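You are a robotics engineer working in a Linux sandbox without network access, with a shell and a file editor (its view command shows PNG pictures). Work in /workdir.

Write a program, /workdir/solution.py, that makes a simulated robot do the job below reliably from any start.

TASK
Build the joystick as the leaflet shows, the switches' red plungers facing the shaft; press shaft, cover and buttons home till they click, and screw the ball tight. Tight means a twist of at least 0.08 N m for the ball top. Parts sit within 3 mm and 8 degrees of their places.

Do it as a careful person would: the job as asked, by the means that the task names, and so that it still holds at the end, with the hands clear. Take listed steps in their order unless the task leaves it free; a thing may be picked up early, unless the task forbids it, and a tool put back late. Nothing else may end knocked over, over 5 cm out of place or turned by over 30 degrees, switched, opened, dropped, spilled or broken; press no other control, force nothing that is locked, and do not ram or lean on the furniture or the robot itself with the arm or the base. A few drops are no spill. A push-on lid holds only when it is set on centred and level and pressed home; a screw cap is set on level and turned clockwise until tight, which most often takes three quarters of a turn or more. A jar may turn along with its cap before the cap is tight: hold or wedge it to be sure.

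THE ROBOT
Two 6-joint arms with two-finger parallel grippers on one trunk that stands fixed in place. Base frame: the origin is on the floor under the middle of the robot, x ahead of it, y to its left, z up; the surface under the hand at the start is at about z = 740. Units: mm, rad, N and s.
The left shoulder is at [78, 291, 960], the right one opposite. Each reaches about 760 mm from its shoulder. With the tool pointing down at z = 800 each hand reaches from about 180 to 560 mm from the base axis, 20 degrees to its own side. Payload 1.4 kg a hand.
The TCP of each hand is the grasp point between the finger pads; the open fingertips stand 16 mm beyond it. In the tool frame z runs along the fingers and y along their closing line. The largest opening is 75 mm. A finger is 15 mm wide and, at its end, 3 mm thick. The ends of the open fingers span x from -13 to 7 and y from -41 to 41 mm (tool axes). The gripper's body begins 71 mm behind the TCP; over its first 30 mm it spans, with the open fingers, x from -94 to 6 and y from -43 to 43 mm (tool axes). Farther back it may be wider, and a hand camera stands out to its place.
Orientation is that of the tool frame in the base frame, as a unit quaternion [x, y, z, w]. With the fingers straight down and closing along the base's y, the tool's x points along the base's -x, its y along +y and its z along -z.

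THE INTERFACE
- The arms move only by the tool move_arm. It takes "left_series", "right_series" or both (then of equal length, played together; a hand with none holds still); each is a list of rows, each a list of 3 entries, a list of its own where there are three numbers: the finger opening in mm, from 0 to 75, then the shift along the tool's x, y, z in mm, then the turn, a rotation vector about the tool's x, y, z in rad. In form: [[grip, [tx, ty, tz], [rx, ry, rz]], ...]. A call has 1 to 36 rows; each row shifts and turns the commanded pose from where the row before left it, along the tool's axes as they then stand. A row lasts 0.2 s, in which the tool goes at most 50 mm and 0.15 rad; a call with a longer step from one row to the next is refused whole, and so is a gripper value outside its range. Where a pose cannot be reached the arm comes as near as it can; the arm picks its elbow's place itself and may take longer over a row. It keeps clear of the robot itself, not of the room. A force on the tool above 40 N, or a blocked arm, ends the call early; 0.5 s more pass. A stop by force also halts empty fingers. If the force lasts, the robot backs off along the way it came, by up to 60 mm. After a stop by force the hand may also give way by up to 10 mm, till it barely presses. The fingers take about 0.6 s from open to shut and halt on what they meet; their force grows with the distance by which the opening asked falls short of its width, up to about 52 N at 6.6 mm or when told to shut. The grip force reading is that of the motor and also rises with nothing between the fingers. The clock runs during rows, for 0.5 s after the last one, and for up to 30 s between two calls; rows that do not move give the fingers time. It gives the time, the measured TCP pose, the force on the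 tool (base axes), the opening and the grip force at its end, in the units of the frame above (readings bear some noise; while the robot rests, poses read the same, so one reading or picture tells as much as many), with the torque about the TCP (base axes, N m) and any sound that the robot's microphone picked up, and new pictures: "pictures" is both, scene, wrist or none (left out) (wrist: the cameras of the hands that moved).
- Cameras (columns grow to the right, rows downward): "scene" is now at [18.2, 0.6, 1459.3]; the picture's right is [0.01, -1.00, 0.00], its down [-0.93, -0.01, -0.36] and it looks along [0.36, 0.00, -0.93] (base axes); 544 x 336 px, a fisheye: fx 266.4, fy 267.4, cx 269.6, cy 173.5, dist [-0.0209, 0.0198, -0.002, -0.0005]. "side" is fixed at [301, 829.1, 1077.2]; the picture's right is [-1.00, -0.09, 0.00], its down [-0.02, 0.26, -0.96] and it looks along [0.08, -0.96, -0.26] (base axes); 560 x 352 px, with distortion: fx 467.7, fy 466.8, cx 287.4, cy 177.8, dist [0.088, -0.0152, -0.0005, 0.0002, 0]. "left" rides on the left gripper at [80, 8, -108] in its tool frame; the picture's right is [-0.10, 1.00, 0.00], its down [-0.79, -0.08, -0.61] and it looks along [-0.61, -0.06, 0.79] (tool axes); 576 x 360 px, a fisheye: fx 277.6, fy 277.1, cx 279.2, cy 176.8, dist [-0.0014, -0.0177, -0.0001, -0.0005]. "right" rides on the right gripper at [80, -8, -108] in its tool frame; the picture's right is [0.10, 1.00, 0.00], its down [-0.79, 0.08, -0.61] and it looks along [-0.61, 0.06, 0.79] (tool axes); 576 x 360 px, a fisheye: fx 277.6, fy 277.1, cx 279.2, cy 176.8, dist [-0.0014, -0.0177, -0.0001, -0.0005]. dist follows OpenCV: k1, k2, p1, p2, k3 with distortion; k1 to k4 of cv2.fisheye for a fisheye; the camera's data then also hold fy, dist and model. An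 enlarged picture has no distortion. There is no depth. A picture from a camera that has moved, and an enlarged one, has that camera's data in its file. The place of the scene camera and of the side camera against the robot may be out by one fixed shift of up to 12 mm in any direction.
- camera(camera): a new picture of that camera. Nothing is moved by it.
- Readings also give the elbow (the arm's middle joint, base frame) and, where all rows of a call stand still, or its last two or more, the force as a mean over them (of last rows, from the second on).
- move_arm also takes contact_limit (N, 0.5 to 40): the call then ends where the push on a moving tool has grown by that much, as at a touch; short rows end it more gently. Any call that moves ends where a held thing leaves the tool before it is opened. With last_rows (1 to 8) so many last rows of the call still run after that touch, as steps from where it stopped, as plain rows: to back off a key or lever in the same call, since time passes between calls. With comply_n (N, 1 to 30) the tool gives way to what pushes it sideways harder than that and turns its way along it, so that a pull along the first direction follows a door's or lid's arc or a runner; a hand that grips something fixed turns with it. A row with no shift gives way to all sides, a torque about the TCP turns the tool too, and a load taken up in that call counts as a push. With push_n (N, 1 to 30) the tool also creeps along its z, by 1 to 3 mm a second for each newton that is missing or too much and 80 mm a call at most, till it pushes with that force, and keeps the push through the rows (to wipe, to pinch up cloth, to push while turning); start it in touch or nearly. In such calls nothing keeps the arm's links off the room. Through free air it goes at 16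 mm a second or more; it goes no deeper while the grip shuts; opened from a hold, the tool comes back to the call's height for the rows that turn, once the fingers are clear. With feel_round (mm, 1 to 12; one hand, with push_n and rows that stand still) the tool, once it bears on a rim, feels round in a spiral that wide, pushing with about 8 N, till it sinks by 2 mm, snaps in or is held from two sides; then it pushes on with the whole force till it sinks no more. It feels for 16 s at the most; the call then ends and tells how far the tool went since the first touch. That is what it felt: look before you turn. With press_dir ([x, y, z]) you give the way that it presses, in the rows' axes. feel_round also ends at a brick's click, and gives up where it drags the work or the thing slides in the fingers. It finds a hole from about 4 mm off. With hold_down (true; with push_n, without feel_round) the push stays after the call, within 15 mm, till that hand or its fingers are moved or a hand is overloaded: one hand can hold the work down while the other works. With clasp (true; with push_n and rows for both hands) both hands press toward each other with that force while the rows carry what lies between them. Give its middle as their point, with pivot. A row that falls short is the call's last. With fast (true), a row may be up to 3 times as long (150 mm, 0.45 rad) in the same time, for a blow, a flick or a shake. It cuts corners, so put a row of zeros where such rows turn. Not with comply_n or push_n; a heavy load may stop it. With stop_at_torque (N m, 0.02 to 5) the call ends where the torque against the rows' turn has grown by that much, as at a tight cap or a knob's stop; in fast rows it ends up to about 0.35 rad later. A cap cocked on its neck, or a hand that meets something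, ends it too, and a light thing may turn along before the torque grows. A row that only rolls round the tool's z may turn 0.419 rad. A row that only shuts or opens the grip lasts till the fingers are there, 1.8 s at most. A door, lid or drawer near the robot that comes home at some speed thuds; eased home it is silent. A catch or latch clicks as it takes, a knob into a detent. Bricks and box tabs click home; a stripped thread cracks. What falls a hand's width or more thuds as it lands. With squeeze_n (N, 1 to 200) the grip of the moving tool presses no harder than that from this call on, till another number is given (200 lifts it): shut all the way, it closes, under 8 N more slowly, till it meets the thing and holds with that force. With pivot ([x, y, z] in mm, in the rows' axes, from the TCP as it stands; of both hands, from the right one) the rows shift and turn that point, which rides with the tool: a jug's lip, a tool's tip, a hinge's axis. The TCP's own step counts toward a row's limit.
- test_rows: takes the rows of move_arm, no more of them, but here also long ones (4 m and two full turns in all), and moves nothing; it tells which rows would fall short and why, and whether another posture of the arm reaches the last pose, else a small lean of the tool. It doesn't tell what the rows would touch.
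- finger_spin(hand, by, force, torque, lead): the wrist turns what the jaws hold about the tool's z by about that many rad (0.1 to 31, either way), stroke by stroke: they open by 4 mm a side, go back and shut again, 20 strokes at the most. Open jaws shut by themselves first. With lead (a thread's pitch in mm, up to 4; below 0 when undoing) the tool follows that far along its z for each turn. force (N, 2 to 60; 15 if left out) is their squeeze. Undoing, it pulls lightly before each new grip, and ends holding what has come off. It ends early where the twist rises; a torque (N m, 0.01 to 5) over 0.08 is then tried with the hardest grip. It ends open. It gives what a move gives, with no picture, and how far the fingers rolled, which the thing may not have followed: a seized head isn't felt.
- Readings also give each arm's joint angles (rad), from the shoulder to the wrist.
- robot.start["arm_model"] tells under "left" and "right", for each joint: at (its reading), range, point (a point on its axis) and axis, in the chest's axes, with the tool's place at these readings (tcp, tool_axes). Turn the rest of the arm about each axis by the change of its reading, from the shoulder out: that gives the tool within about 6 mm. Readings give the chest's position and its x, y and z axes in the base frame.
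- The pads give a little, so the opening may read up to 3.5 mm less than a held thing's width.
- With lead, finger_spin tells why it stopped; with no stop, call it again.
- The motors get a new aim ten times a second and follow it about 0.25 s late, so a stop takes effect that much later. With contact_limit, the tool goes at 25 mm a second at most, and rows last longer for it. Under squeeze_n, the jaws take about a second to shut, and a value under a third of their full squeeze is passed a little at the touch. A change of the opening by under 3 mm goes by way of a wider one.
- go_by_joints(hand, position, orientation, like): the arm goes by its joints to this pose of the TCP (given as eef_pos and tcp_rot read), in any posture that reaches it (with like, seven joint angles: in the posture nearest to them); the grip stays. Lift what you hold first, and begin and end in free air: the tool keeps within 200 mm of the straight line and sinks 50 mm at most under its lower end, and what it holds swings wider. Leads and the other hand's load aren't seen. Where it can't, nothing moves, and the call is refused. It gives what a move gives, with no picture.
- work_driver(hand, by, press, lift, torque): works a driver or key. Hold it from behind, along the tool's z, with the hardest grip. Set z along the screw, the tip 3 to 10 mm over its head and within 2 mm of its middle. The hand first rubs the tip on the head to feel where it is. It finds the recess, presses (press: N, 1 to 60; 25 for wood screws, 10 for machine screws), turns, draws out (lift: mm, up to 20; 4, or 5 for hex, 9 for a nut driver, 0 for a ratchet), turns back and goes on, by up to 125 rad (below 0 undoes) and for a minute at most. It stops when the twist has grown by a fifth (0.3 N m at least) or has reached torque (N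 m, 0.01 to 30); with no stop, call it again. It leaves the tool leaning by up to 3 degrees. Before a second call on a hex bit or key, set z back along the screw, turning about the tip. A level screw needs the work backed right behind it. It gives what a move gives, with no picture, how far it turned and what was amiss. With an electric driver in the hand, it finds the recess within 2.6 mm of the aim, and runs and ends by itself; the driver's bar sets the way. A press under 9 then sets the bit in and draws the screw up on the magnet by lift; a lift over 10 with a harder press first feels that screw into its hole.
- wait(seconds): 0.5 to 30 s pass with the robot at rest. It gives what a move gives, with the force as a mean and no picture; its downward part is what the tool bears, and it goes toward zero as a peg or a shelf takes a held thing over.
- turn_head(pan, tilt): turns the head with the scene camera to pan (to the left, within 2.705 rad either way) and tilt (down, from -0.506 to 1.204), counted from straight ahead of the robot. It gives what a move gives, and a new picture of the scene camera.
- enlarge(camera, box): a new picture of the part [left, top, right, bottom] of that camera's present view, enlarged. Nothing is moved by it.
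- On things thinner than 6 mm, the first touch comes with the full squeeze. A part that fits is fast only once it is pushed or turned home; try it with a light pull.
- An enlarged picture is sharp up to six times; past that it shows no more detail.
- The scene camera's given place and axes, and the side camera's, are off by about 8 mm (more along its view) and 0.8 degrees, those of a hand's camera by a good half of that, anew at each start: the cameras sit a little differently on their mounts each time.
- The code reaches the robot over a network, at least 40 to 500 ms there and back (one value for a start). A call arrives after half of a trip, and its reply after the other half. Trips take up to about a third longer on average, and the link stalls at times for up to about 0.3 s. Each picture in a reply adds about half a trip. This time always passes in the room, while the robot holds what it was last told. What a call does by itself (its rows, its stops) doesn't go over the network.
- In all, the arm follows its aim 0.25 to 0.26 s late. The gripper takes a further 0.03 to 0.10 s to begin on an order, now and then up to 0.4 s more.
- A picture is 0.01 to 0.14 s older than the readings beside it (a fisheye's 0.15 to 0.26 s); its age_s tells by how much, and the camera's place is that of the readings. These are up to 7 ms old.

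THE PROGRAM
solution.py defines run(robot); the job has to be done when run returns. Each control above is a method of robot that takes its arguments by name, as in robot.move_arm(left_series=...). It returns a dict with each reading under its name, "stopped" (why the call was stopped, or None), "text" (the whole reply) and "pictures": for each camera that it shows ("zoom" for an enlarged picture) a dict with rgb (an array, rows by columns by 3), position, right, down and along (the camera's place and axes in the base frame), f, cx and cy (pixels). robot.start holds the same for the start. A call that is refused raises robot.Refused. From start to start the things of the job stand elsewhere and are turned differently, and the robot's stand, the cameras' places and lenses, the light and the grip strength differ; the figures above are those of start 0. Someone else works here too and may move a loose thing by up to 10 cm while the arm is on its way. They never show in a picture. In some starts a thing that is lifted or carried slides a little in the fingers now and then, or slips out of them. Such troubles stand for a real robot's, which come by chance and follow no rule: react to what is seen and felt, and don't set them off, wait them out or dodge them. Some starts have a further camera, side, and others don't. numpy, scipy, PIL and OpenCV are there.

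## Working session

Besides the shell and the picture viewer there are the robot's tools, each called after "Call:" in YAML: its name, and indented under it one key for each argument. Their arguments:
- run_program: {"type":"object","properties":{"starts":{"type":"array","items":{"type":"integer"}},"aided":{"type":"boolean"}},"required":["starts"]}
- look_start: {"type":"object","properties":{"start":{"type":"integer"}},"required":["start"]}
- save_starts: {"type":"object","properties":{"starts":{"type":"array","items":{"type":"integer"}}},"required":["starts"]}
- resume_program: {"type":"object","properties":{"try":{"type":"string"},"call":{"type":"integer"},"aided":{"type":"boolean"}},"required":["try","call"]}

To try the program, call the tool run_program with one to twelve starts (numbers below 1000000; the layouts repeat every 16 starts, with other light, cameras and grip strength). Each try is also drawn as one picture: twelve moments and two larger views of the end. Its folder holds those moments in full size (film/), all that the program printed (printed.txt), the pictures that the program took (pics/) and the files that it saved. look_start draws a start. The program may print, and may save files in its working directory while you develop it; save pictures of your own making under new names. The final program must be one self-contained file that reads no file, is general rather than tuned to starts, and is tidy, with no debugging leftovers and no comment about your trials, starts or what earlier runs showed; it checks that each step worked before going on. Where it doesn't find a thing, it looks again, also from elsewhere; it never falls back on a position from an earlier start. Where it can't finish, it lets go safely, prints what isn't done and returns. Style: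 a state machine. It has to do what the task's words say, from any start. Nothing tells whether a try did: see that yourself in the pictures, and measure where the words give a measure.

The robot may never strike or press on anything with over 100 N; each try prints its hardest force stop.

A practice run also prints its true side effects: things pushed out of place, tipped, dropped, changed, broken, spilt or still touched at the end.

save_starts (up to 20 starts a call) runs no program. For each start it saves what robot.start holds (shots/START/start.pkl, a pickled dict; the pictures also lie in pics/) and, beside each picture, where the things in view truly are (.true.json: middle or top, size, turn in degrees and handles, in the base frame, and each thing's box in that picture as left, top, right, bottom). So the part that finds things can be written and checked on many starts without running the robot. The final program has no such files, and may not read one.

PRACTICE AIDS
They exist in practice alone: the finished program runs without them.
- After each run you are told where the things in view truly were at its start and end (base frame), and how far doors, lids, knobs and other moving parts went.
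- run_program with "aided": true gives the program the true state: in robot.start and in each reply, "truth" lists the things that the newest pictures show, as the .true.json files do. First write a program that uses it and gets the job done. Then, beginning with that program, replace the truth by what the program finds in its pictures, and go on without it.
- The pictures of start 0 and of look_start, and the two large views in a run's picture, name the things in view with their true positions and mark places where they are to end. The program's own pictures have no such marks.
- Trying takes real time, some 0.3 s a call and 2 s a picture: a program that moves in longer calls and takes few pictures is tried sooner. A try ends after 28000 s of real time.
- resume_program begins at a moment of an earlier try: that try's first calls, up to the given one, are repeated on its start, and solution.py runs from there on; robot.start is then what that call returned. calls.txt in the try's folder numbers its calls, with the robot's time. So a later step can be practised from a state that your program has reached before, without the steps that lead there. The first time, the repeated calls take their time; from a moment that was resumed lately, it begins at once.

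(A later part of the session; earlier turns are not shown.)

```bash
cd /workdir && cat src/c_parts.py src/d_vision.py
```

```text
# ----------------------------------------------------------------------------
# The parts, each in a frame at the middle of its underside
# ----------------------------------------------------------------------------

TABLE = 740.0
AXIS = (0.0, 16.0)
BUTTON_HOLES = [(22.0, -44.0), (-22.0, -44.0)]
PLATE_TOP, PEDESTAL_TOP, PIN_TOP, SOCKET_TOP = 13.0, 24.0, 33.0, 24.4
COVER_TOP, BOSS_TOP = 34.0, 49.0
SHAFT_IN_HOLDER = pose([-27, 0, 6])
SWITCH_SEATS = [pose([*AXIS, 0], yaw=k * math.pi / 2) @ pose([0, -25, PEDESTAL_TOP])
                for k in range(4)]


def base_shape():
    shape = Shape(2.0)
    shape.block(94.8, 130.6, 2.2, PLATE_TOP, corner=6.5)
    shape.loop(rectangle(59.75, 27.75, (0, -44)), 13.9)
    for hole in BUTTON_HOLES:
        shape.ring(5.8, 14.7, hole)
    shape.block(22.7, 22.7, PLATE_TOP, SOCKET_TOP, AXIS, foot=False)
    shape.loop(rectangle(13.6, 13.6, AXIS), SOCKET_TOP)
    pedestal = Shape(1.5)
    pedestal.block(28.05, 16.05, PLATE_TOP - PEDESTAL_TOP, 0)
    for pin in [(10, 4), (-10, -4)]:
        pedestal.cone((1.48, 0), (1.48, 7.0), pin, rims=(False, False))
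    for seat in SWITCH_SEATS:
        shape.add(pedestal, seat)
    return shape


def switch_shape():
    """The plunger points along y."""
    shape = Shape(1.0)
    shape.block(28, 16, 0, 10, corner=1.6)
    for hole in [(10, 4), (-10, -4)]:
        shape.ring(1.79, 10, hole)
    shape.loop(rectangle(6.1, 5.1, (0, 5.5)), 10)
    shape.block(6, 4.25, 2.6, 7.6, (0, 10.12))
    shape.spacing = 2.0
    for y in (3.9, -3.9):
        shape.block(6, 0.8, 2.5, 7.4, (-17, y))
    shape.spacing = 1.0
    return shape


def shaft_shape():
    shape = Shape(1.5)
    shape.block(10, 10, 0, 10)
    shape.cone((4.9, 10), (4.9, 80), rims=(False, True))
    shape.cone((2.9, 81), (2.9, 89), rims=(False, False))
    return shape


def holder_shape():
    shape = Shape(2.0)
    shape.block(100, 44, 0, 4.6, corner=4)
    shape.block(23.1, 23.1, 4.6, 16.6, SHAFT_IN_HOLDER[:2, 3])
    shape.loop(rectangle(13, 13, SHAFT_IN_HOLDER[:2, 3]), 16.6)
    return shape


def ring_shape():
    shape = Shape(1.0)
    shape.cone((11.5, 0), (11.5, 12))
    shape.ring(6.5, 12)
    return shape


def cover_shape():
    shape = Shape(2.5)
    shape.block(96, 132, 0, COVER_TOP, corner=8)
    shape.spacing = 1.5
    shape.cone((21.9, COVER_TOP), (21.9, BOSS_TOP), AXIS)
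    shape.ring(9.9, BOSS_TOP, AXIS)
    for hole in BUTTON_HOLES:
        shape.ring(12.2, COVER_TOP, hole)
    arrow = np.array([[-4.5, 28], [4.5, 28], [0, 36.3]])
    for k in range(4):
        shape.loop(arrow @ rot(UP * k * math.pi / 2)[:2, :2] + AXIS, COVER_TOP)
    return shape


def button_shape():
    shape = Shape(1.0)
    shape.cone((11.85, 0), (11.85, 17.5))
    shape.cone((14.5, 17.5), (14.5, 21), rims=(True, False))
    shape.cone((10.9, 22), (10.9, 27.2), rims=(False, True))
    return shape


def sleeve_shape():
    shape = Shape(1.0)
    shape.cone((19, 0), (19, 2.6))
    shape.cone((8.5, 2.6), (8.5, 31.4))
    shape.ring(5.25, 31.4)
    return shape


def ball_shape():
    shape = Shape(1.0)
    shape.balls.append((np.array([0, 0, 16.0]), 17.0))
    shape.solids.append(hull(np.concatenate(
        [at_height(circle(16.6 * math.cos(a), count=12), 16 + 16.6 * math.sin(a))
         for a in np.linspace(-1.2, 1.3, 6)])))
    return shape


def leaflet_shape():
    shape = Shape(6.0)
    corners = np.array([[-210, 90, 265], [-210, -94, 3], [210, -94, 3], [210, 90, 265]], float)
    shape.lines(corners)
    shape.solids.append(hull(np.r_[corners, corners + [0, 6, -3]]))
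    return shape


def feeder_shape():
    shape = Shape(4.0)
    shape.block(120, 104, 0, 74, corner=4)
    return shape


@dataclass
class Hold:
    """A way to hold a part: between which point, how wide, the camera facing which ways."""
    point: tuple
    width: float
    yaws: tuple = tuple(np.arange(24) * math.pi / 12)
    cost: float = 0.0
    pad: np.ndarray = field(default_factory=lambda: np.array([-0.5, 0.0, 10.3]))


@dataclass(eq=False)
class Kind:
    name: str
    shape: Shape
    colour: str  # of the patch that gives it away in a view from above
    patch: tuple  # that patch's radius and height, and how far off the middle it may lie
    period: float = 2 * math.pi  # it looks the same when turned by this; 0 for a round thing
    holds: tuple = ()
    margin: float = 2.0
    upright: float = 1.0  # how much it matters that the hand does not lean

    @property
    def height(self):
        return self.shape.skin[:, 2].max()


ALONG_X, ALONG_Y = (0, math.pi), (math.pi / 2, -math.pi / 2)
LEAFLET = Kind("leaflet", leaflet_shape(), "light", (100, 80, 25), margin=14)
FEEDER = Kind("label feeder", feeder_shape(), "dark", (55, 50, 50), math.pi, margin=25)
HOLDER = Kind("holder", holder_shape(), "dark", (22, 4, 35))
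BASE = Kind("base", base_shape(), "dark", (50, 10, 35), margin=0, holds=(
    Hold((0, -9, 21), 28, ALONG_Y), Hold((25, 16, 21), 28, ALONG_X, 1),
    Hold((-25, 16, 21), 28, ALONG_X, 1)))
COVER = Kind("cover", cover_shape(), "light", (66, 30, 25), holds=(Hold((*AXIS, 43), 43.8),))
SWITCH = Kind("switch", switch_shape(), "red", (4, 9, 12), holds=(
    Hold((0, 2.1, 8), 20.2, ALONG_X), Hold((-2.9, 0, 8), 33.8, ALONG_Y, 0.5)))
SHAFT = Kind("shaft", shaft_shape(), "dark", (5, 5, 45), math.pi / 2, (Hold((0, 0, 66), 9.8),))
RING = Kind("ring", ring_shape(), "light", (11, 12, 8), 0, (Hold((0, 0, 8.5), 23),))
BUTTON = Kind("button", button_shape(), "green", (14, 20, 8), 0, (Hold((0, 0, 28), 21.8),))
SLEEVE = Kind("sleeve", sleeve_shape(), "dark", (18, 5, 10), 0, (Hold((0, 0, 22), 17),))
BALL = Kind("ball", ball_shape(), "blue", (16, 16, 8), 0, (Hold((0, 0, 15), 34),))
KIT = [LEAFLET, COVER, BASE, FEEDER, HOLDER, BALL, *[BUTTON] * 2, *[SWITCH] * 4, RING, SLEEVE,
       SHAFT]
# ----------------------------------------------------------------------------
# Vision: fitting the edges of a shape to an enlarged picture
# ----------------------------------------------------------------------------


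@dataclass
class Fit:
    pose: np.ndarray
    score: float = 0.0
    count: int = 0
    information: np.ndarray = field(default_factory=lambda: np.zeros((6, 6)))

    @property
    def merit(self):
        return self.score * self.count / (self.count + 15)


def camera_pose(data):
    u, _, vt = np.linalg.svd(np.c_[data["right"], data["down"], data["along"]])
    return pose(data["position"], u @ vt)


def sample(image, where):
    where = where.astype(np.float32)
    return cv2.remap(image, where[..., 0], where[..., 1], cv2.INTER_LINEAR,
                     borderMode=cv2.BORDER_REPLICATE)


class Picture:
    """An enlarged picture. All poses in here are in the camera's frame."""

    def __init__(self, data):
        self.rgb = np.ascontiguousarray(data["rgb"])
        self.focal = data["f"]
        self.centre = np.array([data["cx"], data["cy"]])
        self.size = np.array(self.rgb.shape[1::-1])
        self.read = camera_pose(data)
        self.blockers = []
        self.tone = cv2.GaussianBlur(np.log(self.rgb.astype(np.float32) + 25), (0, 0), 0.9)
        grain = np.median(np.linalg.norm(self.tone[2:] - self.tone[:-2], axis=2))
        self.faint = max(0.025, 2.2 * float(grain))
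        self.edge_maps = {}

    def pixels(self, points):
        return points[..., :2] / np.maximum(points[..., 2:], 1) * self.focal + self.centre

    def inside(self, pixels, border=3):
        return ((pixels > border) & (pixels < self.size - 1 - border)).all(-1)

    def visible_edges(self, shape, at, framed=True):
        """Edge points of the shape (in its frame) and their normals in the picture."""
        eye = inverse(at)[:3, 3]
        points, tangents = shape.edges(eye)
        keep = ~hidden(points, eye, shape.solids)
        seen = apply(at, points)
        keep &= ~hidden(seen, np.zeros(3), self.blockers, skin=0) & (seen[:, 2] > 30)
        if framed:
            keep &= self.inside(self.pixels(seen))
        seen = seen[keep]
        run = self.pixels(seen + 0.1 * tangents[keep] @ at[:3, :3].T) - self.pixels(seen)
        run /= np.linalg.norm(run, axis=1, keepdims=True) + 1e-9
        return points[keep], run[:, ::-1] * [-1, 1]

    def nearest_edges(self, pixels, normals, reach):
        """Offset along each normal to the likeliest edge, and that edge's strength."""
        steps = np.arange(-math.ceil(reach) - 2, math.ceil(reach) + 3.0)
        across = pixels[:, None] + steps[:, None] * normals[:, None]
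        along = normals[:, None, ::-1] * [1.5, -1.5]
        profile = sum(sample(self.tone, across + k * along) for k in (-1, 0, 1)) / 3
        slope = np.linalg.norm(profile[:, 2:] - profile[:, :-2], axis=2)
        before, here, after = slope[:, :-2], slope[:, 1:-1], slope[:, 2:]
        steps = steps[2:-2]
        merit = np.sqrt(np.minimum(here, 0.5)) * np.exp(-0.5 * (steps / (0.6 * reach)) ** 2)
        merit *= (here >= before) & (here > after)
        best = np.arange(len(pixels)), merit.argmax(1)
        a, b, c = before[best], here[best], after[best]
        offset = steps[best[1]] + np.clip(0.5 * (a - c) / (a - 2 * b + c - 1e-9), -0.5, 0.5)
        return offset, b * (merit[best] > 0)

    def refine(self, shape, start, expected, spread, reaches=(8, 6, 4, 3, 2, 2)):
        """Least-squares pose, held to the expected one by its covariance `spread`."""
        fit = Fit(start)
        prior = np.linalg.inv(spread)
        for reach in reaches:
            points, normals = self.visible_edges(shape, fit.pose)
            if len(points) < 15:
                return Fit(start)
            seen = apply(fit.pose, points)
            offset, strength = self.nearest_edges(self.pixels(seen), normals, reach)
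            pull = np.c_[normals, -(normals * seen[:, :2]).sum(1) / seen[:, 2]]
            pull *= self.focal / seen[:, 2:]
            slopes = np.c_[pull, np.cross(seen - fit.pose[:3, 3], pull)]
            weight = np.clip((strength / self.faint - 1) / 3, 0, 1)
            weight *= (2 / reach) ** 2 / (1 + (offset / (0.35 * reach)) ** 2) ** 2
            information = slopes.T @ (slopes * weight[:, None])
            step = np.linalg.solve(information + prior, slopes.T @ (weight * offset)
                                   + prior @ difference(expected, fit.pose))
            good = (np.abs(offset - slopes @ step) < 1.2) & (strength > 1.3 * self.faint)
            fit = Fit(nudged(fit.pose, step), float(good.mean()), len(points), information)
        return fit

    @cached_property
    def edge_layers(self):
        """Edge strength in eight directions."""
        dx, dy = (cv2.Sobel(self.tone, cv2.CV_32F, *d) / 4 for d in ((1, 0), (0, 1)))
        xx, xy, yy = (np.einsum("ijk,ijk->ij", a, b) for a, b in ((dx, dx), (dx, dy), (dy, dy)))
        slopes = [np.sqrt(np.abs((xx + yy) / 2 + (xx - yy) / 2 * math.cos(a) + xy * math.sin(a)))
                  for a in np.arange(8) * math.pi / 4]
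        return [(255 * np.sqrt(np.clip((slopes[k] - slopes[k - 4]) / (5 * self.faint) - 0.1, 0, 1)))
                .astype(np.uint8) for k in range(8)]

    def edge_map(self, blur):
        """The layers widened by `blur` pixels, with a neutral border for all beyond the frame."""
        if blur not in self.edge_maps:
            wide = (cv2.blur(cv2.dilate(layer, np.ones((blur, blur), np.uint8)), (blur, blur))
                    for layer in self.edge_layers)
            self.edge_maps[blur] = np.array([np.pad(layer, 1, constant_values=90) for layer in wide])
        return self.edge_maps[blur]

    def agreement(self, shape, start, grid, maps):
        """How well the shape's edges lie on the picture's, for each shift in the grid."""
        points, normals = self.visible_edges(shape, start, framed=False)
        if len(points) < 15:
            return np.zeros(len(grid))
        every = np.linspace(0, len(points) - 1, min(len(points), 120)).astype(int)
        layer = np.round(np.arctan2(*normals[every].T[::-1]) * 8 / math.pi).astype(int) % 8
        seen = apply(start, points[every]).T.astype(np.float32)
        x, y, z = seen[:, None] + grid.T.astype(np.float32)[:, :, None]
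        scale = float(self.focal) / np.maximum(z, 1)
        column, row = ((value * scale + float(centre + 1.5)).astype(np.int32).clip(0, int(size + 1))
                       for value, centre, size in zip((x, y), self.centre, self.size))
        return maps[layer, row, column].sum(1) / (len(every) + 10)

    def search(self, shape, expected, spread, up, period=2 * math.pi, tries=4):
        """The best fit within `spread` of the expected pose, sliding and turning about `up`."""
        level = swing(UP, up)
        basis = np.kron(np.eye(2), level)
        doubt = np.sqrt(np.diag(basis.T @ spread @ basis))
        distance, scale = norm(expected[:3, 3]), self.focal / expected[2, 3]
        radius = np.linalg.norm(shape.skin, axis=1).max()
        shift = 2.5 * doubt[:2].max() + doubt[2]
        stride = max(2.5 / scale, shift / 12)
        maps = self.edge_map(2 * round(stride * scale / 2) + 1)
        grid = np.array([[x, y, 0] for x in ladder(shift, stride) for y in ladder(shift, stride)])
        grid = grid @ level.T
        found = []
        for turn in ladder(min(2.5 * doubt[5], period / 2), min(1.5 * stride / radius, 0.15)):
            for farther in ladder(2 * doubt[2] / distance, 1.5 * stride / radius):
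                start = nudged(expected, np.r_[expected[:3, 3] * farther, up * turn])
                merit = self.agreement(shape, start, grid, maps)
                for _ in range(2):
                    best = merit.argmax()
                    found.append((merit[best], shifted(start, grid[best]), turn))
                    merit[np.linalg.norm(grid - grid[best], axis=1) < 2.5 * stride] = 0
        found.sort(key=lambda item: -item[0])
        fits = [self.refine(shape, start, nudged(expected, np.r_[0, 0, 0, up * turn]), spread)
                for _, start, turn in found[:tries]]
        return max(fits, key=lambda fit: fit.merit)


def ladder(limit, step):
    count = round(limit / step)
    return np.arange(-count, count + 1) * step


def spread_of(frame, shift, turn):
    """A pose covariance from deviations along and about the axes of a frame."""
    basis = np.kron(np.eye(2), frame[:3, :3])
    return basis @ np.diag(np.r_[shift, turn].astype(float) ** 2) @ basis.T


def lens(focal, cx, cy):
    return np.array([[focal, 0, cx], [0, focal, cy], [0, 0, 1]])


def zoom_box(whole, direction, angle):
    """The box in a fisheye picture round a direction (camera axes), `angle` to each side."""
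    off = math.hypot(*direction[:2]) + 1e-9
    middle = whole["f"] * direction[:2] / off * math.atan2(off, direction[2])
    half = int(np.clip(whole["f"] * angle, 48, 150))
    limit = np.array(whole["rgb"].shape[1::-1]) - 1 - half
    x, y = np.clip(middle + [whole["cx"], whole["cy"]], half, limit).astype(int).tolist()
    return [x - half, y - half, x + half, y + half]


def top_view(tiles, scale=1.4, xs=(150, 860), ys=(-450, 520)):
    """Enlarged scene pictures joined into one that looks straight down on the bench."""
    eye = np.array(tiles[0]["position"])
    data = {"position": eye, "right": [0, -1, 0], "down": [-1, 0, 0], "along": [0, 0, -1],
            "f": scale * (eye[2] - TABLE), "cx": scale * (ys[1] - eye[1]),
            "cy": scale * (xs[1] - eye[0])}
    size = (round(scale * (ys[1] - ys[0])), round(scale * (xs[1] - xs[0])))
    rays = camera_pose(data)[:3, :3] @ inverse(lens(data["f"], data["cx"], data["cy"]))
    total, weights = np.zeros((*size[::-1], 3), np.float32), np.zeros(size[::-1], np.float32)
    for tile in tiles:
        warp = inverse(lens(tile["f"], tile["cx"], tile["cy"]) @ camera_pose(tile)[:3, :3].T @ rays)
        inner = np.pad(np.ones(np.subtract(tile["rgb"].shape[:2], 4), np.uint8), 2)
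        weight = cv2.warpPerspective(cv2.distanceTransform(inner, cv2.DIST_L1, 3), warp, size) ** 2
        rgb = cv2.warpPerspective(tile["rgb"].astype(np.float32), warp, size)
        both = (weight > 1) & (weights > 1)
        if both.sum() > 500:
            rgb *= np.median((total[both] / weights[both, None] + 1) / (rgb[both] + 1), axis=0)
        total += rgb * weight[..., None]
        weights += weight
    data["rgb"] = total / (weights[..., None] + 1e-6)
    return Picture(data)


def colour_masks(picture):
    """Which pixels have which colour, judged against the blue mat that fills the middle."""
    tone = np.log(cv2.GaussianBlur(picture.rgb.astype(np.float32), (0, 0), 1.0) + 8)
    rows, columns = tone.shape[:2]
    middle = tone[rows // 3:rows * 5 // 6:3, columns // 4:columns * 3 // 4:3]
    red, green, blue = np.moveaxis(tone - np.median(middle.reshape(-1, 3), 0), 2, 0)
    warm, leafy = red - blue, green - (red + blue) / 2
    return {"mat": (abs(warm) < 0.16) & (abs(leafy) < 0.1) & (abs(green) < 0.6),
            "light": (green > 0.05) & (warm > 0.2) & (warm < 1.1) & (abs(leafy) < 0.17),
            "dark": (green < -0.25) & (warm > 0.12) & (abs(leafy) < 0.2),
            "green": (leafy > 0.35) & (warm < 0.8),
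            "blue": warm < -0.45,
            "red": (warm > 0.7) & (leafy < -0.1)}


def patches(mask, clutter, radius, allowed, count):
    """The pixels where the mask best makes a patch of this radius with little round it."""
    inner, outer, crowd = (cv2.blur(layer.astype(np.float32), (2 * round(half) + 1,) * 2)
                           for layer, half in ((mask, 0.8 * radius), (mask, 1.6 * radius),
                                               (clutter, 1.3 * radius + 25)))
    response = (inner - 0.8 * (4 * outer - inner) / 3) * (1 - 0.9 * crowd) * allowed
    for _ in range(count):
        y, x = np.unravel_index(response.argmax(), response.shape)
        if response[y, x] < 0.05:
            return
        yield np.array([x, y])
        cv2.circle(response, (int(x), int(y)), round(2 * radius + 8), 0, -1)


def large_areas(mask, share):
    """The pixels of the mask's connected areas that have at least this share of the largest."""
    _, labels, stats, _ = cv2.connectedComponentsWithStats(mask.astype(np.uint8))
    areas = np.r_[0, stats[1:, cv2.CC_STAT_AREA]]
    return np.argwhere((areas >= max(1, share * areas.max()))[labels])[:, ::-1].astype(np.int32)
```

```bash
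cd /workdir && cat src/e_world.py src/f_plan.py
```

```text
# ----------------------------------------------------------------------------
# The world: one Kalman filter over the things' poses and the errors of arms and cameras
# ----------------------------------------------------------------------------

GOOD_FIT = 0.55
MOUNT_DOUBT = [3.5, 3.5, 5, 0.007, 0.007, 0.007]
ARM_DOUBT = [0.012, 0.02, 0.02, 0.025, 0.025, 0.07, 0.015, 0.015]  # six offsets, two sags
SCENE_DOUBT = [9, 9, 9, 0.012, 0.012, 0.012]


class Thing:
    """A thing on the bench. One that sits in another has a seat in its host's frame."""

    def __init__(self, kind, block):
        self.kind, self.block = kind, block
        self.pose = self.host = self.seat = None
        self.riders = []

    @property
    def place(self):
        return self.pose if self.host is None else self.host.pose @ self.seat

    @property
    def shape(self):
        if not self.riders:
            return self.kind.shape
        shape = Shape(self.kind.shape.spacing).add(self.kind.shape, pose())
        for rider in self.riders:
            shape.add(rider.kind.shape, rider.seat, edges=rider.kind in (COVER, SHAFT))
        shape.skin = np.concatenate(
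            [self.kind.shape.skin] + [apply(r.seat, r.kind.shape.skin) for r in self.riders])
        return shape

    def sit(self, host, seat):
        self.lose()
        self.host, self.seat = host, seat
        host.riders.append(self)

    def lose(self):
        if self.host:
            self.host.riders.remove(self)
        self.pose = self.host = self.seat = None


@dataclass
class View:
    """A picture, with the joint readings and the camera's nominal pose on its carrier."""
    camera: str
    picture: Picture
    mount: np.ndarray
    joints: np.ndarray = None


class World:
    def __init__(self):
        doubts = {"left": MOUNT_DOUBT + ARM_DOUBT, "right": MOUNT_DOUBT + ARM_DOUBT,
                  "scene": SCENE_DOUBT, **{k: [1] * 6 for k in range(len(KIT))}}
        ends = np.cumsum([len(doubt) for doubt in doubts.values()])
        self.blocks = {key: slice(end - len(doubts[key]), end) for key, end in zip(doubts, ends)}
        self.covariance = np.diag(np.concatenate(list(doubts.values())) ** 2)
        self.trims = {camera: np.zeros(len(doubts[camera])) for camera in [*SIDES, "scene"]}
        self.things = [Thing(kind, self.blocks[k]) for k, kind in enumerate(KIT)]
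        self.bench = None

    def all(self, kind):
        return [thing for thing in self.things if thing.kind is kind]

    def the(self, kind):
        return self.all(kind)[0]

    def standing(self):
        return [thing for thing in self.things if thing.pose is not None]

    def joint_errors(self, hand, q, trim=None):
        """True minus read joint angles; shoulder and elbow sag with the arm's reach."""
        trim = self.trims[hand] if trim is None else trim
        fore = np.sin(q[..., 1] + q[..., 2])
        errors = np.zeros_like(q) + trim[6:12]
        errors[..., 1] += trim[12] * (np.sin(q[..., 1]) + fore - 1.2)
        errors[..., 2] += trim[13] * (fore - 0.7)
        return errors

    def camera(self, view, trim=None):
        trim = self.trims[view.camera] if trim is None else trim
        mount = nudged(view.mount, trim[:6])
        if view.joints is None:
            return mount
        errors = self.joint_errors(view.camera, view.joints, trim)
        return forward(SIDES[view.camera], view.joints + errors) @ mount

    def put(self, thing, at, shift, turn):
        """Believe the thing to stand there, give or take so much sideways and in yaw."""
        thing.lose()
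        thing.pose = at
        self.covariance[thing.block] = self.covariance[:, thing.block] = 0
        loose = 8 if thing.kind in (LEAFLET, FEEDER) else 1
        doubt = np.array([shift, shift, 0.4 * loose, 0.004 * loose, 0.004 * loose,
                          turn if thing.kind.period else 0.01])
        self.covariance[thing.block, thing.block] = np.diag(doubt ** 2)

    def doubt(self, thing, shift, turn):
        more = np.array([shift, shift, 0.1, 0.001, 0.001, turn if thing.kind.period else 0])
        self.covariance[thing.block, thing.block] += np.diag(more ** 2)

    def expect(self, view, thing):
        """The thing's pose in the camera (None: the tool's), its slopes and its covariance."""
        def seen(trim):
            if thing is None:
                return inverse(nudged(view.mount, trim[:6]))
            return inverse(self.camera(view, trim)) @ thing.pose

        trim = self.trims[view.camera]
        expected = seen(trim)
        slopes = np.zeros((6, len(self.covariance)))
        slopes[:, self.blocks[view.camera]] = np.transpose(
            [difference(seen(trim + step), expected) / 1e-4 for step in np.eye(len(trim)) * 1e-4])
        wobble = np.array([0.15] * 3 + [0.002] * 3)
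        if thing is not None:
            slopes[:, thing.block] = np.kron(np.eye(2), self.camera(view)[:3, :3].T)
            wobble = np.array([0.7] * 3 + [0.003] * 3) * (2 if view.joints is None else 1)
            wobble *= 1 if thing.kind.holds or thing.kind is HOLDER else 6
        return expected, slopes, slopes @ self.covariance @ slopes.T + np.diag(wobble ** 2)

    def find(self, view, thing):
        expected, _, spread = self.expect(view, thing)
        up = self.camera(view)[2, :3]
        period = thing.kind.period if lean(thing.pose) < 0.3 else 2 * math.pi
        return view.picture.search(thing.shape, expected, spread, up, period)

    def learn(self, view, thing, shape, fit):
        """Take a fit into the filter; returns the pose as this very picture has it."""
        if thing is not None:
            turn = heading(self.camera(view) @ fit.pose @ inverse(thing.pose))
            if abs(turn) > 0.15:
                thing.pose = nudged(thing.pose, np.r_[0, 0, 0, UP * turn])
        expected, slopes, spread = self.expect(view, thing)
        fit = view.picture.refine(shape, fit.pose, expected, spread, (3, 2, 2))
        gain = self.covariance @ slopes.T
        step = gain @ np.linalg.solve(spread, difference(fit.pose, expected))
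        weight = np.linalg.solve(np.eye(6) + fit.information @ spread, fit.information)
        self.covariance -= gain @ (weight + weight.T) / 2 @ gain.T
        for camera, trim in self.trims.items():
            trim += step[self.blocks[camera]]
        for other in self.standing():
            other.pose = nudged(other.pose, step[other.block])
        return self.camera(view) @ fit.pose

    def solids_near(self, thing, reach=170):
        return [planes for other in self.standing()
                if other is not thing and other.kind.holds + tuple(other.riders)
                and norm(other.pose[:3, 3] - thing.pose[:3, 3]) < reach
                for planes in placed(other.shape.solids, other.pose)]


class Survey:
    """Checks the known things in a view from above, and looks for the missing ones."""

    def __init__(self, world, picture):
        self.world, self.picture = world, picture
        self.view = View("scene", picture, picture.read)
        self.masks = colour_masks(picture)
        self.rim = cv2.convexHull(large_areas(self.masks["mat"], 0.15))
        bench = cv2.fillConvexPoly(np.zeros(picture.size[::-1], np.uint8), self.rim, 1)
        self.allowed = cv2.dilate(bench, np.ones((15, 161), np.uint8))
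        self.free = np.ones_like(bench)

    def run(self):
        world = self.world
        for thing in world.standing():
            fit = world.find(self.view, thing)
            if fit.score > GOOD_FIT and self.is_new(thing, fit):
                self.accept(thing, fit)
            else:
                thing.pose = None
        for thing in world.things:
            if thing.pose is None and thing.host is None:
                self.discover(thing)
        world.bench = self.on_level(self.rim[:, 0], 0)[:, :2].astype(np.float32)

    def on_level(self, pixels, height):
        """Where these pixels look at this height above the table."""
        camera = self.world.camera(self.view)
        flat = (np.atleast_2d(pixels) - self.picture.centre) / self.picture.focal
        rays = at_height(flat, 1) @ camera[:3, :3].T
        return camera[:3, 3] + rays * (TABLE + height - camera[2, 3]) / rays[:, 2:]

    def area(self, thing, fit):
        pixels = self.picture.pixels(apply(fit.pose, thing.kind.shape.skin)).astype(np.int32)
        return cv2.fillConvexPoly(np.zeros_like(self.free), cv2.convexHull(pixels), 1)

    def is_new(self, thing, fit):
        """Whether the fit covers mostly what is neither mat nor a thing found before."""
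        area = self.area(thing, fit)
        return (area * self.free * ~self.masks["mat"]).sum() > 0.45 * area.sum()

    def accept(self, thing, fit):
        self.world.learn(self.view, thing, thing.shape, fit)
        self.free[cv2.dilate(self.area(thing, fit), np.ones((5, 5), np.uint8)) > 0] = 0
        if thing.riders:
            self.picture.blockers += placed(thing.shape.solids, fit.pose)

    def leaflet_guess(self):
        """The largest light area stands on the edge that is nearest to the robot."""
        light = self.masks["light"] * self.free * self.allowed
        area = large_areas(light, 1)
        rim = area[np.roll(light, -4, 0)[area[:, 1], area[:, 0]] == 0]
        points = self.on_level(rim, 3)[:, :2]
        guesses = []
        for yaw in ladder(0.6, 0.01) if len(area) > 20000 else ():
            depth, side = (points @ rot(UP * yaw)[:2, :2]).T
            front = 3 * np.bincount((depth / 3).round().clip(0).astype(int)).argmax()
            edge = side[abs(depth - front) < 3]
            at = pose(yaw=yaw) @ pose([front + 94, np.median(edge), TABLE], yaw=-math.pi / 2)
            guesses.append((len(edge), at))
        return [max(guesses, key=lambda guess: guess[0])[1]] if guesses else []

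    def guesses(self, kind):
        if kind is LEAFLET:
            return self.leaflet_guess()
        radius, height, _ = kind.patch
        scale = self.picture.focal / (self.picture.read[2, 3] - TABLE - height)
        clutter = (self.masks["light"] | self.masks["dark"]) * self.free
        pixels = patches(self.masks[kind.colour] * self.free, clutter, radius * scale,
                         self.allowed, 6)
        return [pose([*self.on_level(pixel, height)[0, :2], TABLE], yaw=-math.pi / 2)
                for pixel in pixels]

    def discover(self, thing):
        kind, camera = thing.kind, self.world.camera(self.view)
        turn = {LEAFLET: 0.015, FEEDER: 0.1}.get(kind, 3 if kind.period else 0.01)
        best, slack = Fit(None), kind.patch[2] / 2.5
        for guess in self.guesses(kind):
            expected = inverse(camera) @ guess
            spread = spread_of(expected, [slack, slack, 3], [0.012, 0.012, turn])
            fit = self.picture.search(thing.shape, expected, spread, camera[2, :3], kind.period, 8)
            if fit.merit > best.merit and self.is_new(thing, fit):
                best = fit
            if best.score > 0.8:
                break
        if best.score > {LEAFLET: 0.1, FEEDER: 0.4, RING: 0.45}.get(kind, GOOD_FIT):
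            at = camera @ best.pose
            self.world.put(thing, pose([*at[:2, 3], TABLE], yaw=heading(at)), 100, 1)
            self.accept(thing, best)
# ----------------------------------------------------------------------------
# Planning: which hand holds a part how, and the way there
# ----------------------------------------------------------------------------

# Leans of the hand toward where its camera looks, and what each costs.
TILTS = {0.0: 0.0, 0.2: 0.5, -0.2: 0.8, 0.38: 1.2, -0.37: 1.6, 0.55: 2.0, 0.8: 3.0, 1.05: 4.0}
OWN_FRONT = 150.0  # the robot's own mounting plate ends here; it would also block the camera
OWN_PLATE = np.mgrid[OWN_FRONT:OWN_FRONT + 1, -390:391:15, 830:921:15].reshape(3, -1).T


@dataclass
class Plan:
    hand: str
    hold: Hold
    grasp: np.ndarray  # the tool in the part's frame
    target: np.ndarray  # where the part is to go
    cost: float


class Clutter:
    """All that a hand has to keep clear of."""

    def __init__(self, world, skip=None):
        points, margins = [OWN_PLATE], [np.zeros(len(OWN_PLATE))]
        for thing in world.things:
            carrier = thing.host or thing
            if carrier.pose is not None and skip not in (thing, carrier):
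                points.append(apply(thing.place, thing.kind.shape.skin))
                margins.append(np.full(len(points[-1]), carrier.kind.margin))
        self.points, self.margins = np.concatenate(points), np.concatenate(margins)

    def room(self, tool, gap, load=()):
        """The least distance from the gripper and from the solids it carries."""
        local = apply(inverse(tool), self.points)
        near = (np.abs(local - [0, 0, -80]) < [150, 130, 210]).all(1)
        solids = [*HAND_SOLIDS, *finger_solids(round(gap)), *load]
        return (outside(local[near], solids) - self.margins[near]).min(initial=50)

    def opening(self, tool, width):
        """The finger gap that is best for coming down round a part, and the room it leaves."""
        choices = [(width + 2 * play, min(self.room(shifted(tool, UP * up), width + 2 * play)
                                          for up in (0, 15, 35)), play) for play in (8, 5, 3)]
        return max(choices, key=lambda choice: min(choice[1] + 1, choice[2]))[:2]


def strain(world, hand, tools):
    """The cost of tool poses: high near the joints' limits, endless beyond them."""
    q = joints_for(SIDES[hand], tools)
    q = q - world.joint_errors(hand, q)
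    slack = np.minimum(q - JOINT_LOW, JOINT_HIGH - q)
    cost = 3 * np.clip(0.3 - slack, 0, None).sum(-1) + 0.1 * abs(q[..., 5]) + 0.5 * abs(q[..., 1])
    wrist = tools @ [-WRIST_TO_TCP[0], 0, -110, 1]
    return np.where((slack.min(-1) > 0.07) & (wrist[..., 0] > OWN_FRONT + 97), cost, np.inf)


@lru_cache
def grasps_of(kind):
    """Every grasp that leaves the hand clear of the part itself and of the table."""
    found = []
    for hold in kind.holds:
        solids = HAND_SOLIDS + finger_solids(round(hold.width + 6))
        for yaw in hold.yaws:
            for tilt, cost in TILTS.items():
                grasp = hand_down(hold.point, yaw, tilt) @ pose(-hold.pad)
                if (apply(grasp, gripper_corners(hold.width))[:, 2].min() > 0
                        and outside(apply(inverse(grasp), kind.shape.skin), solids).min() > 0):
                    found.append((hold, grasp, cost * kind.upright + hold.cost))
    holds, grasps, costs = zip(*found)
    return holds, np.array(grasps), np.array(costs)


def turned(kind, at):
    """All the poses in which a part looks as it does in this one."""
    period = kind.period or math.pi / 12
    return [at @ pose(yaw=k * period) for k in range(round(2 * math.pi / period))]


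class Transfer:
    """The ways of bringing a thing from a pose to one of several targets."""

    def __init__(self, world, thing, start, targets):
        self.holds, self.grasps, costs = grasps_of(thing.kind)
        self.clutter, self.targets = Clutter(world, thing), np.array(targets)
        picks = start @ self.grasps
        costs = costs + self.strains(world, picks)
        for k in np.flatnonzero(np.isfinite(costs).any(0)):
            costs[:, k] += self.crowding(picks[k], k)
        self.table = costs[:, None] + self.strains(world, self.targets[:, None] @ self.grasps)

    @staticmethod
    def strains(world, tools):
        return np.array([np.maximum(*(strain(world, hand, shifted(tools, UP * up))
                                      for up in (0, 12))) for hand in SIDES])

    def crowding(self, tool, k):
        room = self.clutter.opening(tool, self.holds[k].width)[1]
        return np.inf if room < 0 else 0.15 * max(0, 9 - room)

    def plans(self, extras=0.0):
        """The plans, cheapest first; extras are further costs of the targets."""
        table = self.table + np.reshape(extras, (-1, 1))
        waiting = []
        for order, index in enumerate(np.argsort(table, axis=None)[:600]):
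            hand, target, k = np.unravel_index(index, table.shape)
            cost = table[hand, target, k]
            if cost == np.inf:
                break
            while waiting and (waiting[0][0] < cost + 0.3 or len(waiting) > 25):
                yield heapq.heappop(waiting)[2]
            cost += self.crowding(self.targets[target] @ self.grasps[k], k)
            if cost < np.inf:
                plan = Plan(list(SIDES)[hand], self.holds[k], self.grasps[k],
                            self.targets[target], cost)
                heapq.heappush(waiting, (cost, order, plan))
        yield from (plan for _, _, plan in sorted(waiting))


def footprint(shape, at):
    return cv2.convexHull(apply(at, shape.skin)[:, :2].astype(np.float32))[:, 0]


def depth_in(outline, points):
    """How far the points lie inside a convex outline; below zero outside it."""
    return -outside(points[:, :2], [hull(outline)])


def free_spots(world, thing, avoid=None):
    """Poses on the bench where a thing can be set down, and what each costs."""
    others = Clutter(world, thing).points[:, :2]
    grid = np.mgrid[280:521:20, -300:301:20].reshape(2, -1).T.astype(float)
    radius = np.linalg.norm(thing.kind.shape.skin[:, :2], axis=1).max()
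    room = cKDTree(others).query(grid)[0] - radius
    if avoid is not None:
        room = np.minimum(room, -depth_in(avoid, grid) - radius)
    good = (room > 8) & (depth_in(world.bench, grid) > 0.8 * radius + 15)
    cost = 0.04 * np.clip(40 - room, 0, None) + np.linalg.norm(grid - thing.place[:2, 3], axis=1) / 400
    yaws = np.arange(12) * math.pi / 6
    return ([pose([*spot, TABLE], yaw=yaw) for spot in grid[good] for yaw in yaws],
            np.repeat(cost[good], len(yaws)))


def relay_plans(world, thing, seat, avoid=None):
    """Plans that set a thing down where it can be taken up again for its seat."""
    spots, costs = free_spots(world, thing, avoid)
    if spots:
        onward = Transfer(world, thing, seat, spots).table.min((0, 2))
        yield from Transfer(world, thing, thing.place, spots).plans(costs + onward)


def raised(side, q, height):
    """The arm's posture with the TCP straight above, as near as the joints allow."""
    tool = forward(side, q)
    tool[2, 3] = max(tool[2, 3], height)
    inward = (swivel_point(side) - tool[:3, 3]) * [0.01, 0.01, 0]
    while np.isnan(q := joints_for(side, tool)).any():
        tool = shifted(tool, inward)
    return np.clip(q, JOINT_LOW + 0.03, JOINT_HIGH - 0.03)


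def route(world, hand, start, goal, gap, load=()):
    """Joint angles that lead straight up, across above everything, and straight down."""
    side, clutter = SIDES[hand], Clutter(world)
    ends = [forward(side, q)[2, 3] for q in (start, goal)]

    def room(level):
        a, b = raised(side, start, level), raised(side, goal, level)
        step = jacobian(side, (a + b) / 2) @ (b - a)
        path = np.linspace(a, b, 2 + int(norm(step[:3]) / 15 + norm(step[3:]) / 0.15))
        return min(clutter.room(forward(side, q + world.joint_errors(hand, q)), gap, load)
                   for q in path)

    levels = np.arange(min(ends), max(*ends, 960) + 1, 20)
    level = next((z for z in levels if room(z) > 16), None) or max(levels, key=room)
    up, down = ([raised(side, q, z) for z in np.arange(level, end, -25)]
                for q, end in zip((start, goal), ends))
    return up[::-1] + down + [goal]
```

```bash
cd /workdir && cat runs/022_start0/printed.txt | cut -c1-220
```

```text
== align call 115 clock 0 real 6
116 load switch 0.84 0.93 224 [-0.3  0.2  0.  -0.5  0.5 -1.7] [-1.3  0.   1.4 -0.  -0.1 -0.5]
116 see base 0.85 493 [ 0.4 -0.  -1.2  0.3 -0.2  0.7]
118 load switch 0.8 0.87 225 [-0.1 -0.1  0.  -0.2 -0.1  0.9] [-0.9 -0.3  1.1  0.1 -0.8  1.2]
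118 see base 0.83 452 [ 0.7 -0.6 -0.4  0.3 -0.2  0.6]
118 hover [-1.2 -0.2 14.6 -0.1 -0.2 -0.7] [-0.8  7.4 -4.8  3.6  0.9  4.8]
== insert call 118 clock 280 real 22
120 peck [-0.3  0.8  1.2  0.3  0.1 -0.1] [-0.1  1.   0.5]
== lower call 120 clock 288 real 40
121 lowered [-0.4 -0.2  0.9  0.   0.1 -0.1] [ 1.4 -1.1  2.2]
123 load switch 0.8 0.85 240 [ 0.1 -0.4  0.   0.6 -0.1  1.9] [-0.4 -0.5  0.6  0.6 -0.4  1.9]
123 see base 0.81 432 [ 0.3 -0.4 -0.7  0.4  0.1  0.3]
123 seen [-0.4 -0.2  0.8 -0.6  0.3 -1.6] [-0.2 -0.5  4.6]
== release call 123 clock 293 real 59
== check call 125 clock 299 real 73
126 see base 0.65 331 [ 0.7  0.2  0.1  0.  -0.2  0.2]
126 check switch 4 0.89 [-0.1  0.   0.1  0.5 -0.6 -0.9]
   T [('joystick base', [356.0, 22.0, 756.0], -113.0, 0, [740.0, 773.0]), ('micro switch', [390.0, 4.0, 769.0], -115.0, 0, [764.0, 774.0]), ('micro switch', [351.0, 28.0, 769.0], 67.0, 0, [764.0, 774.0]), ('micro switch'
== choose call 126 clock 299 real 76
126 plan shaft right (0, 0, 66) 0.0 0.95 [413.  -86.  746.2]
== fetch call 126 clock 299 real 79
129 see holder 0.93 317 [ 2.5 -2.8 -0.8 -0.3  0.1 -0.3]
131 see holder 0.85 286 [-0.5 -1.  -0.9 -0.2  0.1 -0.1]
132 down [ 0.9 -0.3  1.2  0.  -0.3 -0.1] [ 0.3  5.3 -3.9 -0.6  0.2  2. ]
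133 grip 9.1 9.8 [ 1.1  0.6  1.4  0.2 -0.5  0.1]
134 lifted 9.1 [-0.9 -1.3 -2.2]
== carry call 134 clock 324 real 113
== align call 135 clock 327 real 116
136 load shaft 0.69 0.69 147 [ 0.  -0.1  0.   0.1 -0.4  0.9] [-0.3 -0.   0.9  0.1 -0.1 -2.4]
136 see base 0.76 564 [ 0.7 -1.3 -0.8 -0.1 -0.  -0.4]
138 load shaft 0.78 0.79 148 [ 0.3 -0.1  0.   0.   0.1 -0. ] [-0.2 -0.1  1.1  0.   0.3 -2.4]
138 see base 0.78 571 [ 0.8 -1.2 -1.2  0.1  0.1 -0.1]
138 hover [-1.3 -1.  15.5 -0.3  0.1 -0.1] [ 0.2  5.  -6.4 -0.   1.3  3.4]
140 load shaft 0.83 0.78 149 [ 0.  -0.   0.   0.  -0.  -1.6] [-0.5 -0.   1.5  0.1  0.4 -1.3]
140 see base 0.8 567 [ 0.3 -0.3 -0.9  0.   0.1 -0. ]
140 hover [-0.2 -1.7 14.8 -0.3  0.1  1.5] [ 0.2  2.7 -5.7 -1.   1.9  3.4]
142 load shaft 0.72 0.71 149 [-0.1  0.   0.   0.  -0.1 -1.8] [-0.5  0.   1.2  0.   0.2 -2.3]
142 see base 0.78 561 [ 0.4 -0.3 -0.6  0.1  0.1 -0.1]
142 hover [ 0.3 -0.2 11.2 -0.1 -0.1  2. ] [  0.4  -0.5 -10.1   3.    2.2   1.5]
== insert call 142 clock 342 real 143
144 peck [-0.4 -1.2  3.  -0.4  0.2 -0. ] [-6.3 -5.3 -2.2]
== lower call 144 clock 349 real 161
145 lowered [ 0.1  0.1  2.6 -0.1  0.   0.1] [3.9 3.2 1.9]
   ! 146 move_arm heard: snap
147 load shaft 0.7 0.56 146 [-0.6  0.2  0.  -0.1 -0.4  0.7] [-2.9  0.2  1.2  0.  -1.4 -2.1]
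147 see base 0.78 561 [ 1.2 -0.8 -1.2  0.   0.1  0. ]
147 seen [-0.3 -0.2  2.  -0.  -0.3 -0.7] [2.9 1.7 3.5]
== press call 147 clock 354 real 180
148 press 10 [-1.  -0.4  1.1 -0.3 -0.2 -0.5] [ 3.6  3.3 10. ]
149 press 16 [-1.  -0.4  0.4 -0.2 -0.3 -0.6] [ 2.6  3.7 15.7]
150 press 22 [-0.6 -1.1 -0.5 -0.3 -0.2 -0.7] [ 3.   2.2 20.3]
151 press 28 [-1.5 -1.3 -1.5 -0.4  0.  -0.8] [-1.2 -2.3 25.7]
152 press 33 [-3.8 -3.4 -5.3 -0.9  0.7 -0.8] [-2.8 -2.6 29.2]
154 load shaft 0.54 0.63 145 [-2.7  0.1 -0.   0.1  0.   0.6] [-3.   0.2 -0.2 -0.  -2.1 -2.7]
154 see base 0.78 565 [ 0.9 -0.2 -0.9  0.   0.1  0.1]
154 seen [ 1.5 -0.   1.7 -0.2  0.4 -1.6] [4.4 2.9 2.4]
== release call 154 clock 371 real 233
== check call 156 clock 377 real 242
157 see base 0.7 424 [ 0.2 -0.4  0.   0.   0.2  0.2]
157 check shaft 0.64 [-0.2  0.1  2.9  1.1  0.7  3.3]
   T [('joystick base', [356.0, 22.0, 756.0], -113.0, 0, [740.0, 773.0]), ('micro switch', [391.0, 4.0, 769.0], -114.0, 0, [764.0, 774.0]), ('micro switch', [351.0, 28.0, 769.0], 67.0, 0, [764.0, 774.0]), ('micro switch'
== choose call 157 clock 377 real 246
157 plan ring right (0, 0, 8.5) 0.0 1.82 [476.4 -20.6 740. ]
== fetch call 157 clock 377 real 250
159 see ring 0.86 175 [ 1.6  0.  -0.6  0.1 -0.1  0. ]
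161 see ring 0.86 175 [-1.   1.3 -0.3 -0.  -0.  -0. ]
162 down [ 0.8 -0.   0.3 -0.1 -0.2 -0. ] [ 0.1  3.2 -4.9 -1.3  2.   3. ]
163 grip 21.7 23 [ 1.5  0.3  1.5 -0.  -0.2  0.1]
164 lifted 21.7 [ 0.8  0.3 -2.8]
== carry call 164 clock 401 real 279
== align call 165 clock 405 real 288
166 load ring 0.83 0.83 140 [-1.3 -0.1 -0.   0.2  0.2 -0. ] [-1.2 -0.1 -0.1  0.2  0.4 -0. ]
166 see base 0.85 800 [ 0.1  0.7  0.9 -0.3  0.   0.2]
168 load ring 0.81 0.83 144 [-0.  -0.1 -0.   0.1  0.1 -0. ] [ 0.  -0.1 -0.1  0.1  0.1 -0. ]
168 see base 0.83 765 [ 0.5 -0.4  0.9 -0.2  0.1  0.2]
168 hover [ 0.6  1.7 80.6 -0.3  0.1 -0.1] [ 0.2 -3.8  0.6 -4.   2.3  3.7]
170 load ring 0.83 0.82 140 [ 0.   0.1 -0.   0.1  0.  -0. ] [ 0.2  0.1 -0.2  0.1  0.  -0. ]
170 see base 0.83 763 [ 1.  -0.5  0.8 -0.3  0.1  0.1]
170 hover [-0.3  0.9 80.8  0.  -0.1  0.2] [-0.1 -6.3 -0.1 -0.6  2.2  2.6]
== insert call 170 clock 414 real 311
172 peck [ 0.5  0.  70.6 -0.2  0.  -0.1] [ 0.  -0.1 -0.1]
== lower call 172 clock 420 real 324
173 lowered [-0.6  0.4 17.3  0.1  0.  -0. ] [0.  1.2 1.1]
174 load ring 0.66 0.67 138 [-0.  -0.1 -0.   0.1  0.9 -0. ] [ 0.2 -0.1 -0.3  0.1  1.1 -0. ]
174 see base 0.78 634 [ 0.   0.1  0.2 -0.3  0.  -0.1]
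174 seen [ 0.4 -0.3 17.9 -0.7  0.6  0. ] [0.  1.2 1.1]
== release call 174 clock 428 real 350
== check call 176 clock 436 real 359
177 see base 0.68 534 [ 0.8  0.   0.1 -0.1 -0.1  0.2]
177 check ring 0.82 [ 0.5  0.2  1.7 -0.3  0.8  0. ]
   T [('joystick base', [356.0, 22.0, 756.0], -113.0, 0, [740.0, 773.0]), ('micro switch', [391.0, 4.0, 769.0], -114.0, 0, [764.0, 774.0]), ('micro switch', [351.0, 28.0, 769.0], 67.0, 0, [764.0, 774.0]), ('micro switch'
== choose call 177 clock 436 real 362
177 plan cover left (0.0, 16.0, 43) 0.0 0.92 [428.  209.7 740. ]
== fetch call 177 clock 436 real 364
180 see cover 0.93 302 [-0.1  0.3 -2.9 -0.1  0.1  0.3]
182 see cover 0.91 154 [-0.4  1.2 -1.5  0.1  0.2  0.4]
183 down [ 1.1 -0.8  0.  -0.1 -0.1  0. ] [-1.9  7.4 -2.5  2.2  1.6  5.5]
184 grip 42.7 43.8 [ 0.9 -0.4  0.1 -0.1 -0.   0.1]
185 lifted 42.7 [-1.1  1.2 -3.6]
== carry call 185 clock 458 real 390
== align call 186 clock 464 real 400
187 load cover 0.76 0.97 578 [ 0.8 -0.8  0.1  0.8 -0.2  0. ] [ 0.8 -0.2  1.5  0.2  0.4 -0.1]
187 see base 0.82 137 [-0.2  0.8  0.  -0.1  0.1 -0. ]
189 load cover 0.77 0.96 580 [ 0.2 -0.3  0.1  0.3  0.1  0.1] [ 0.2  0.4  1.4 -0.6  0.7 -0.1]
189 see base 0.7 165 [ 1.5  0.4  0.  -0.   0.1  0.1]
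189 hover [-3.7  1.2 28.3  0.2 -0.1 -0.3] [ 0.2  7.4 -6.4  2.8 -1.4  4.7]
191 load cover 0.77 0.96 579 [-0.1 -0.1  0.1  0.   0.   0. ] [-0.1  0.5  1.3 -0.8  0.6 -0.1]
191 see base 0.55 166 [0.9 1.2 0.1 0.1 0.  0.2]
Traceback (most recent call last):
  File "solution.py", line 1657, in run
    R=Counted(robot);job,st=resume('020',115);reseat(job);job.base.pose[2,3]-=1;job.seat=job.step.seat;job.run(job.align)
                                                                                                       ~~~~~~~^^^^^^^^^^^
  File "solution.py", line 1371, in run
    state = state()
  File "solution.py", line 1529, in align
    self.look_at_seat()
    ~~~~~~~~~~~~~~~~~^^
  File "solution.py", line 1515, in look_at_seat
    self.goal = self.see(arm, self.base, view) @ self.seat
                ~~~~~~~~^^^^^^^^^^^^^^^^^^^^^^
  File "solution.py", line 1396, in see
    raise Trouble(f"the {thing.kind.name} is not where it was")
<run_path>.Trouble: the base is not where it was
```

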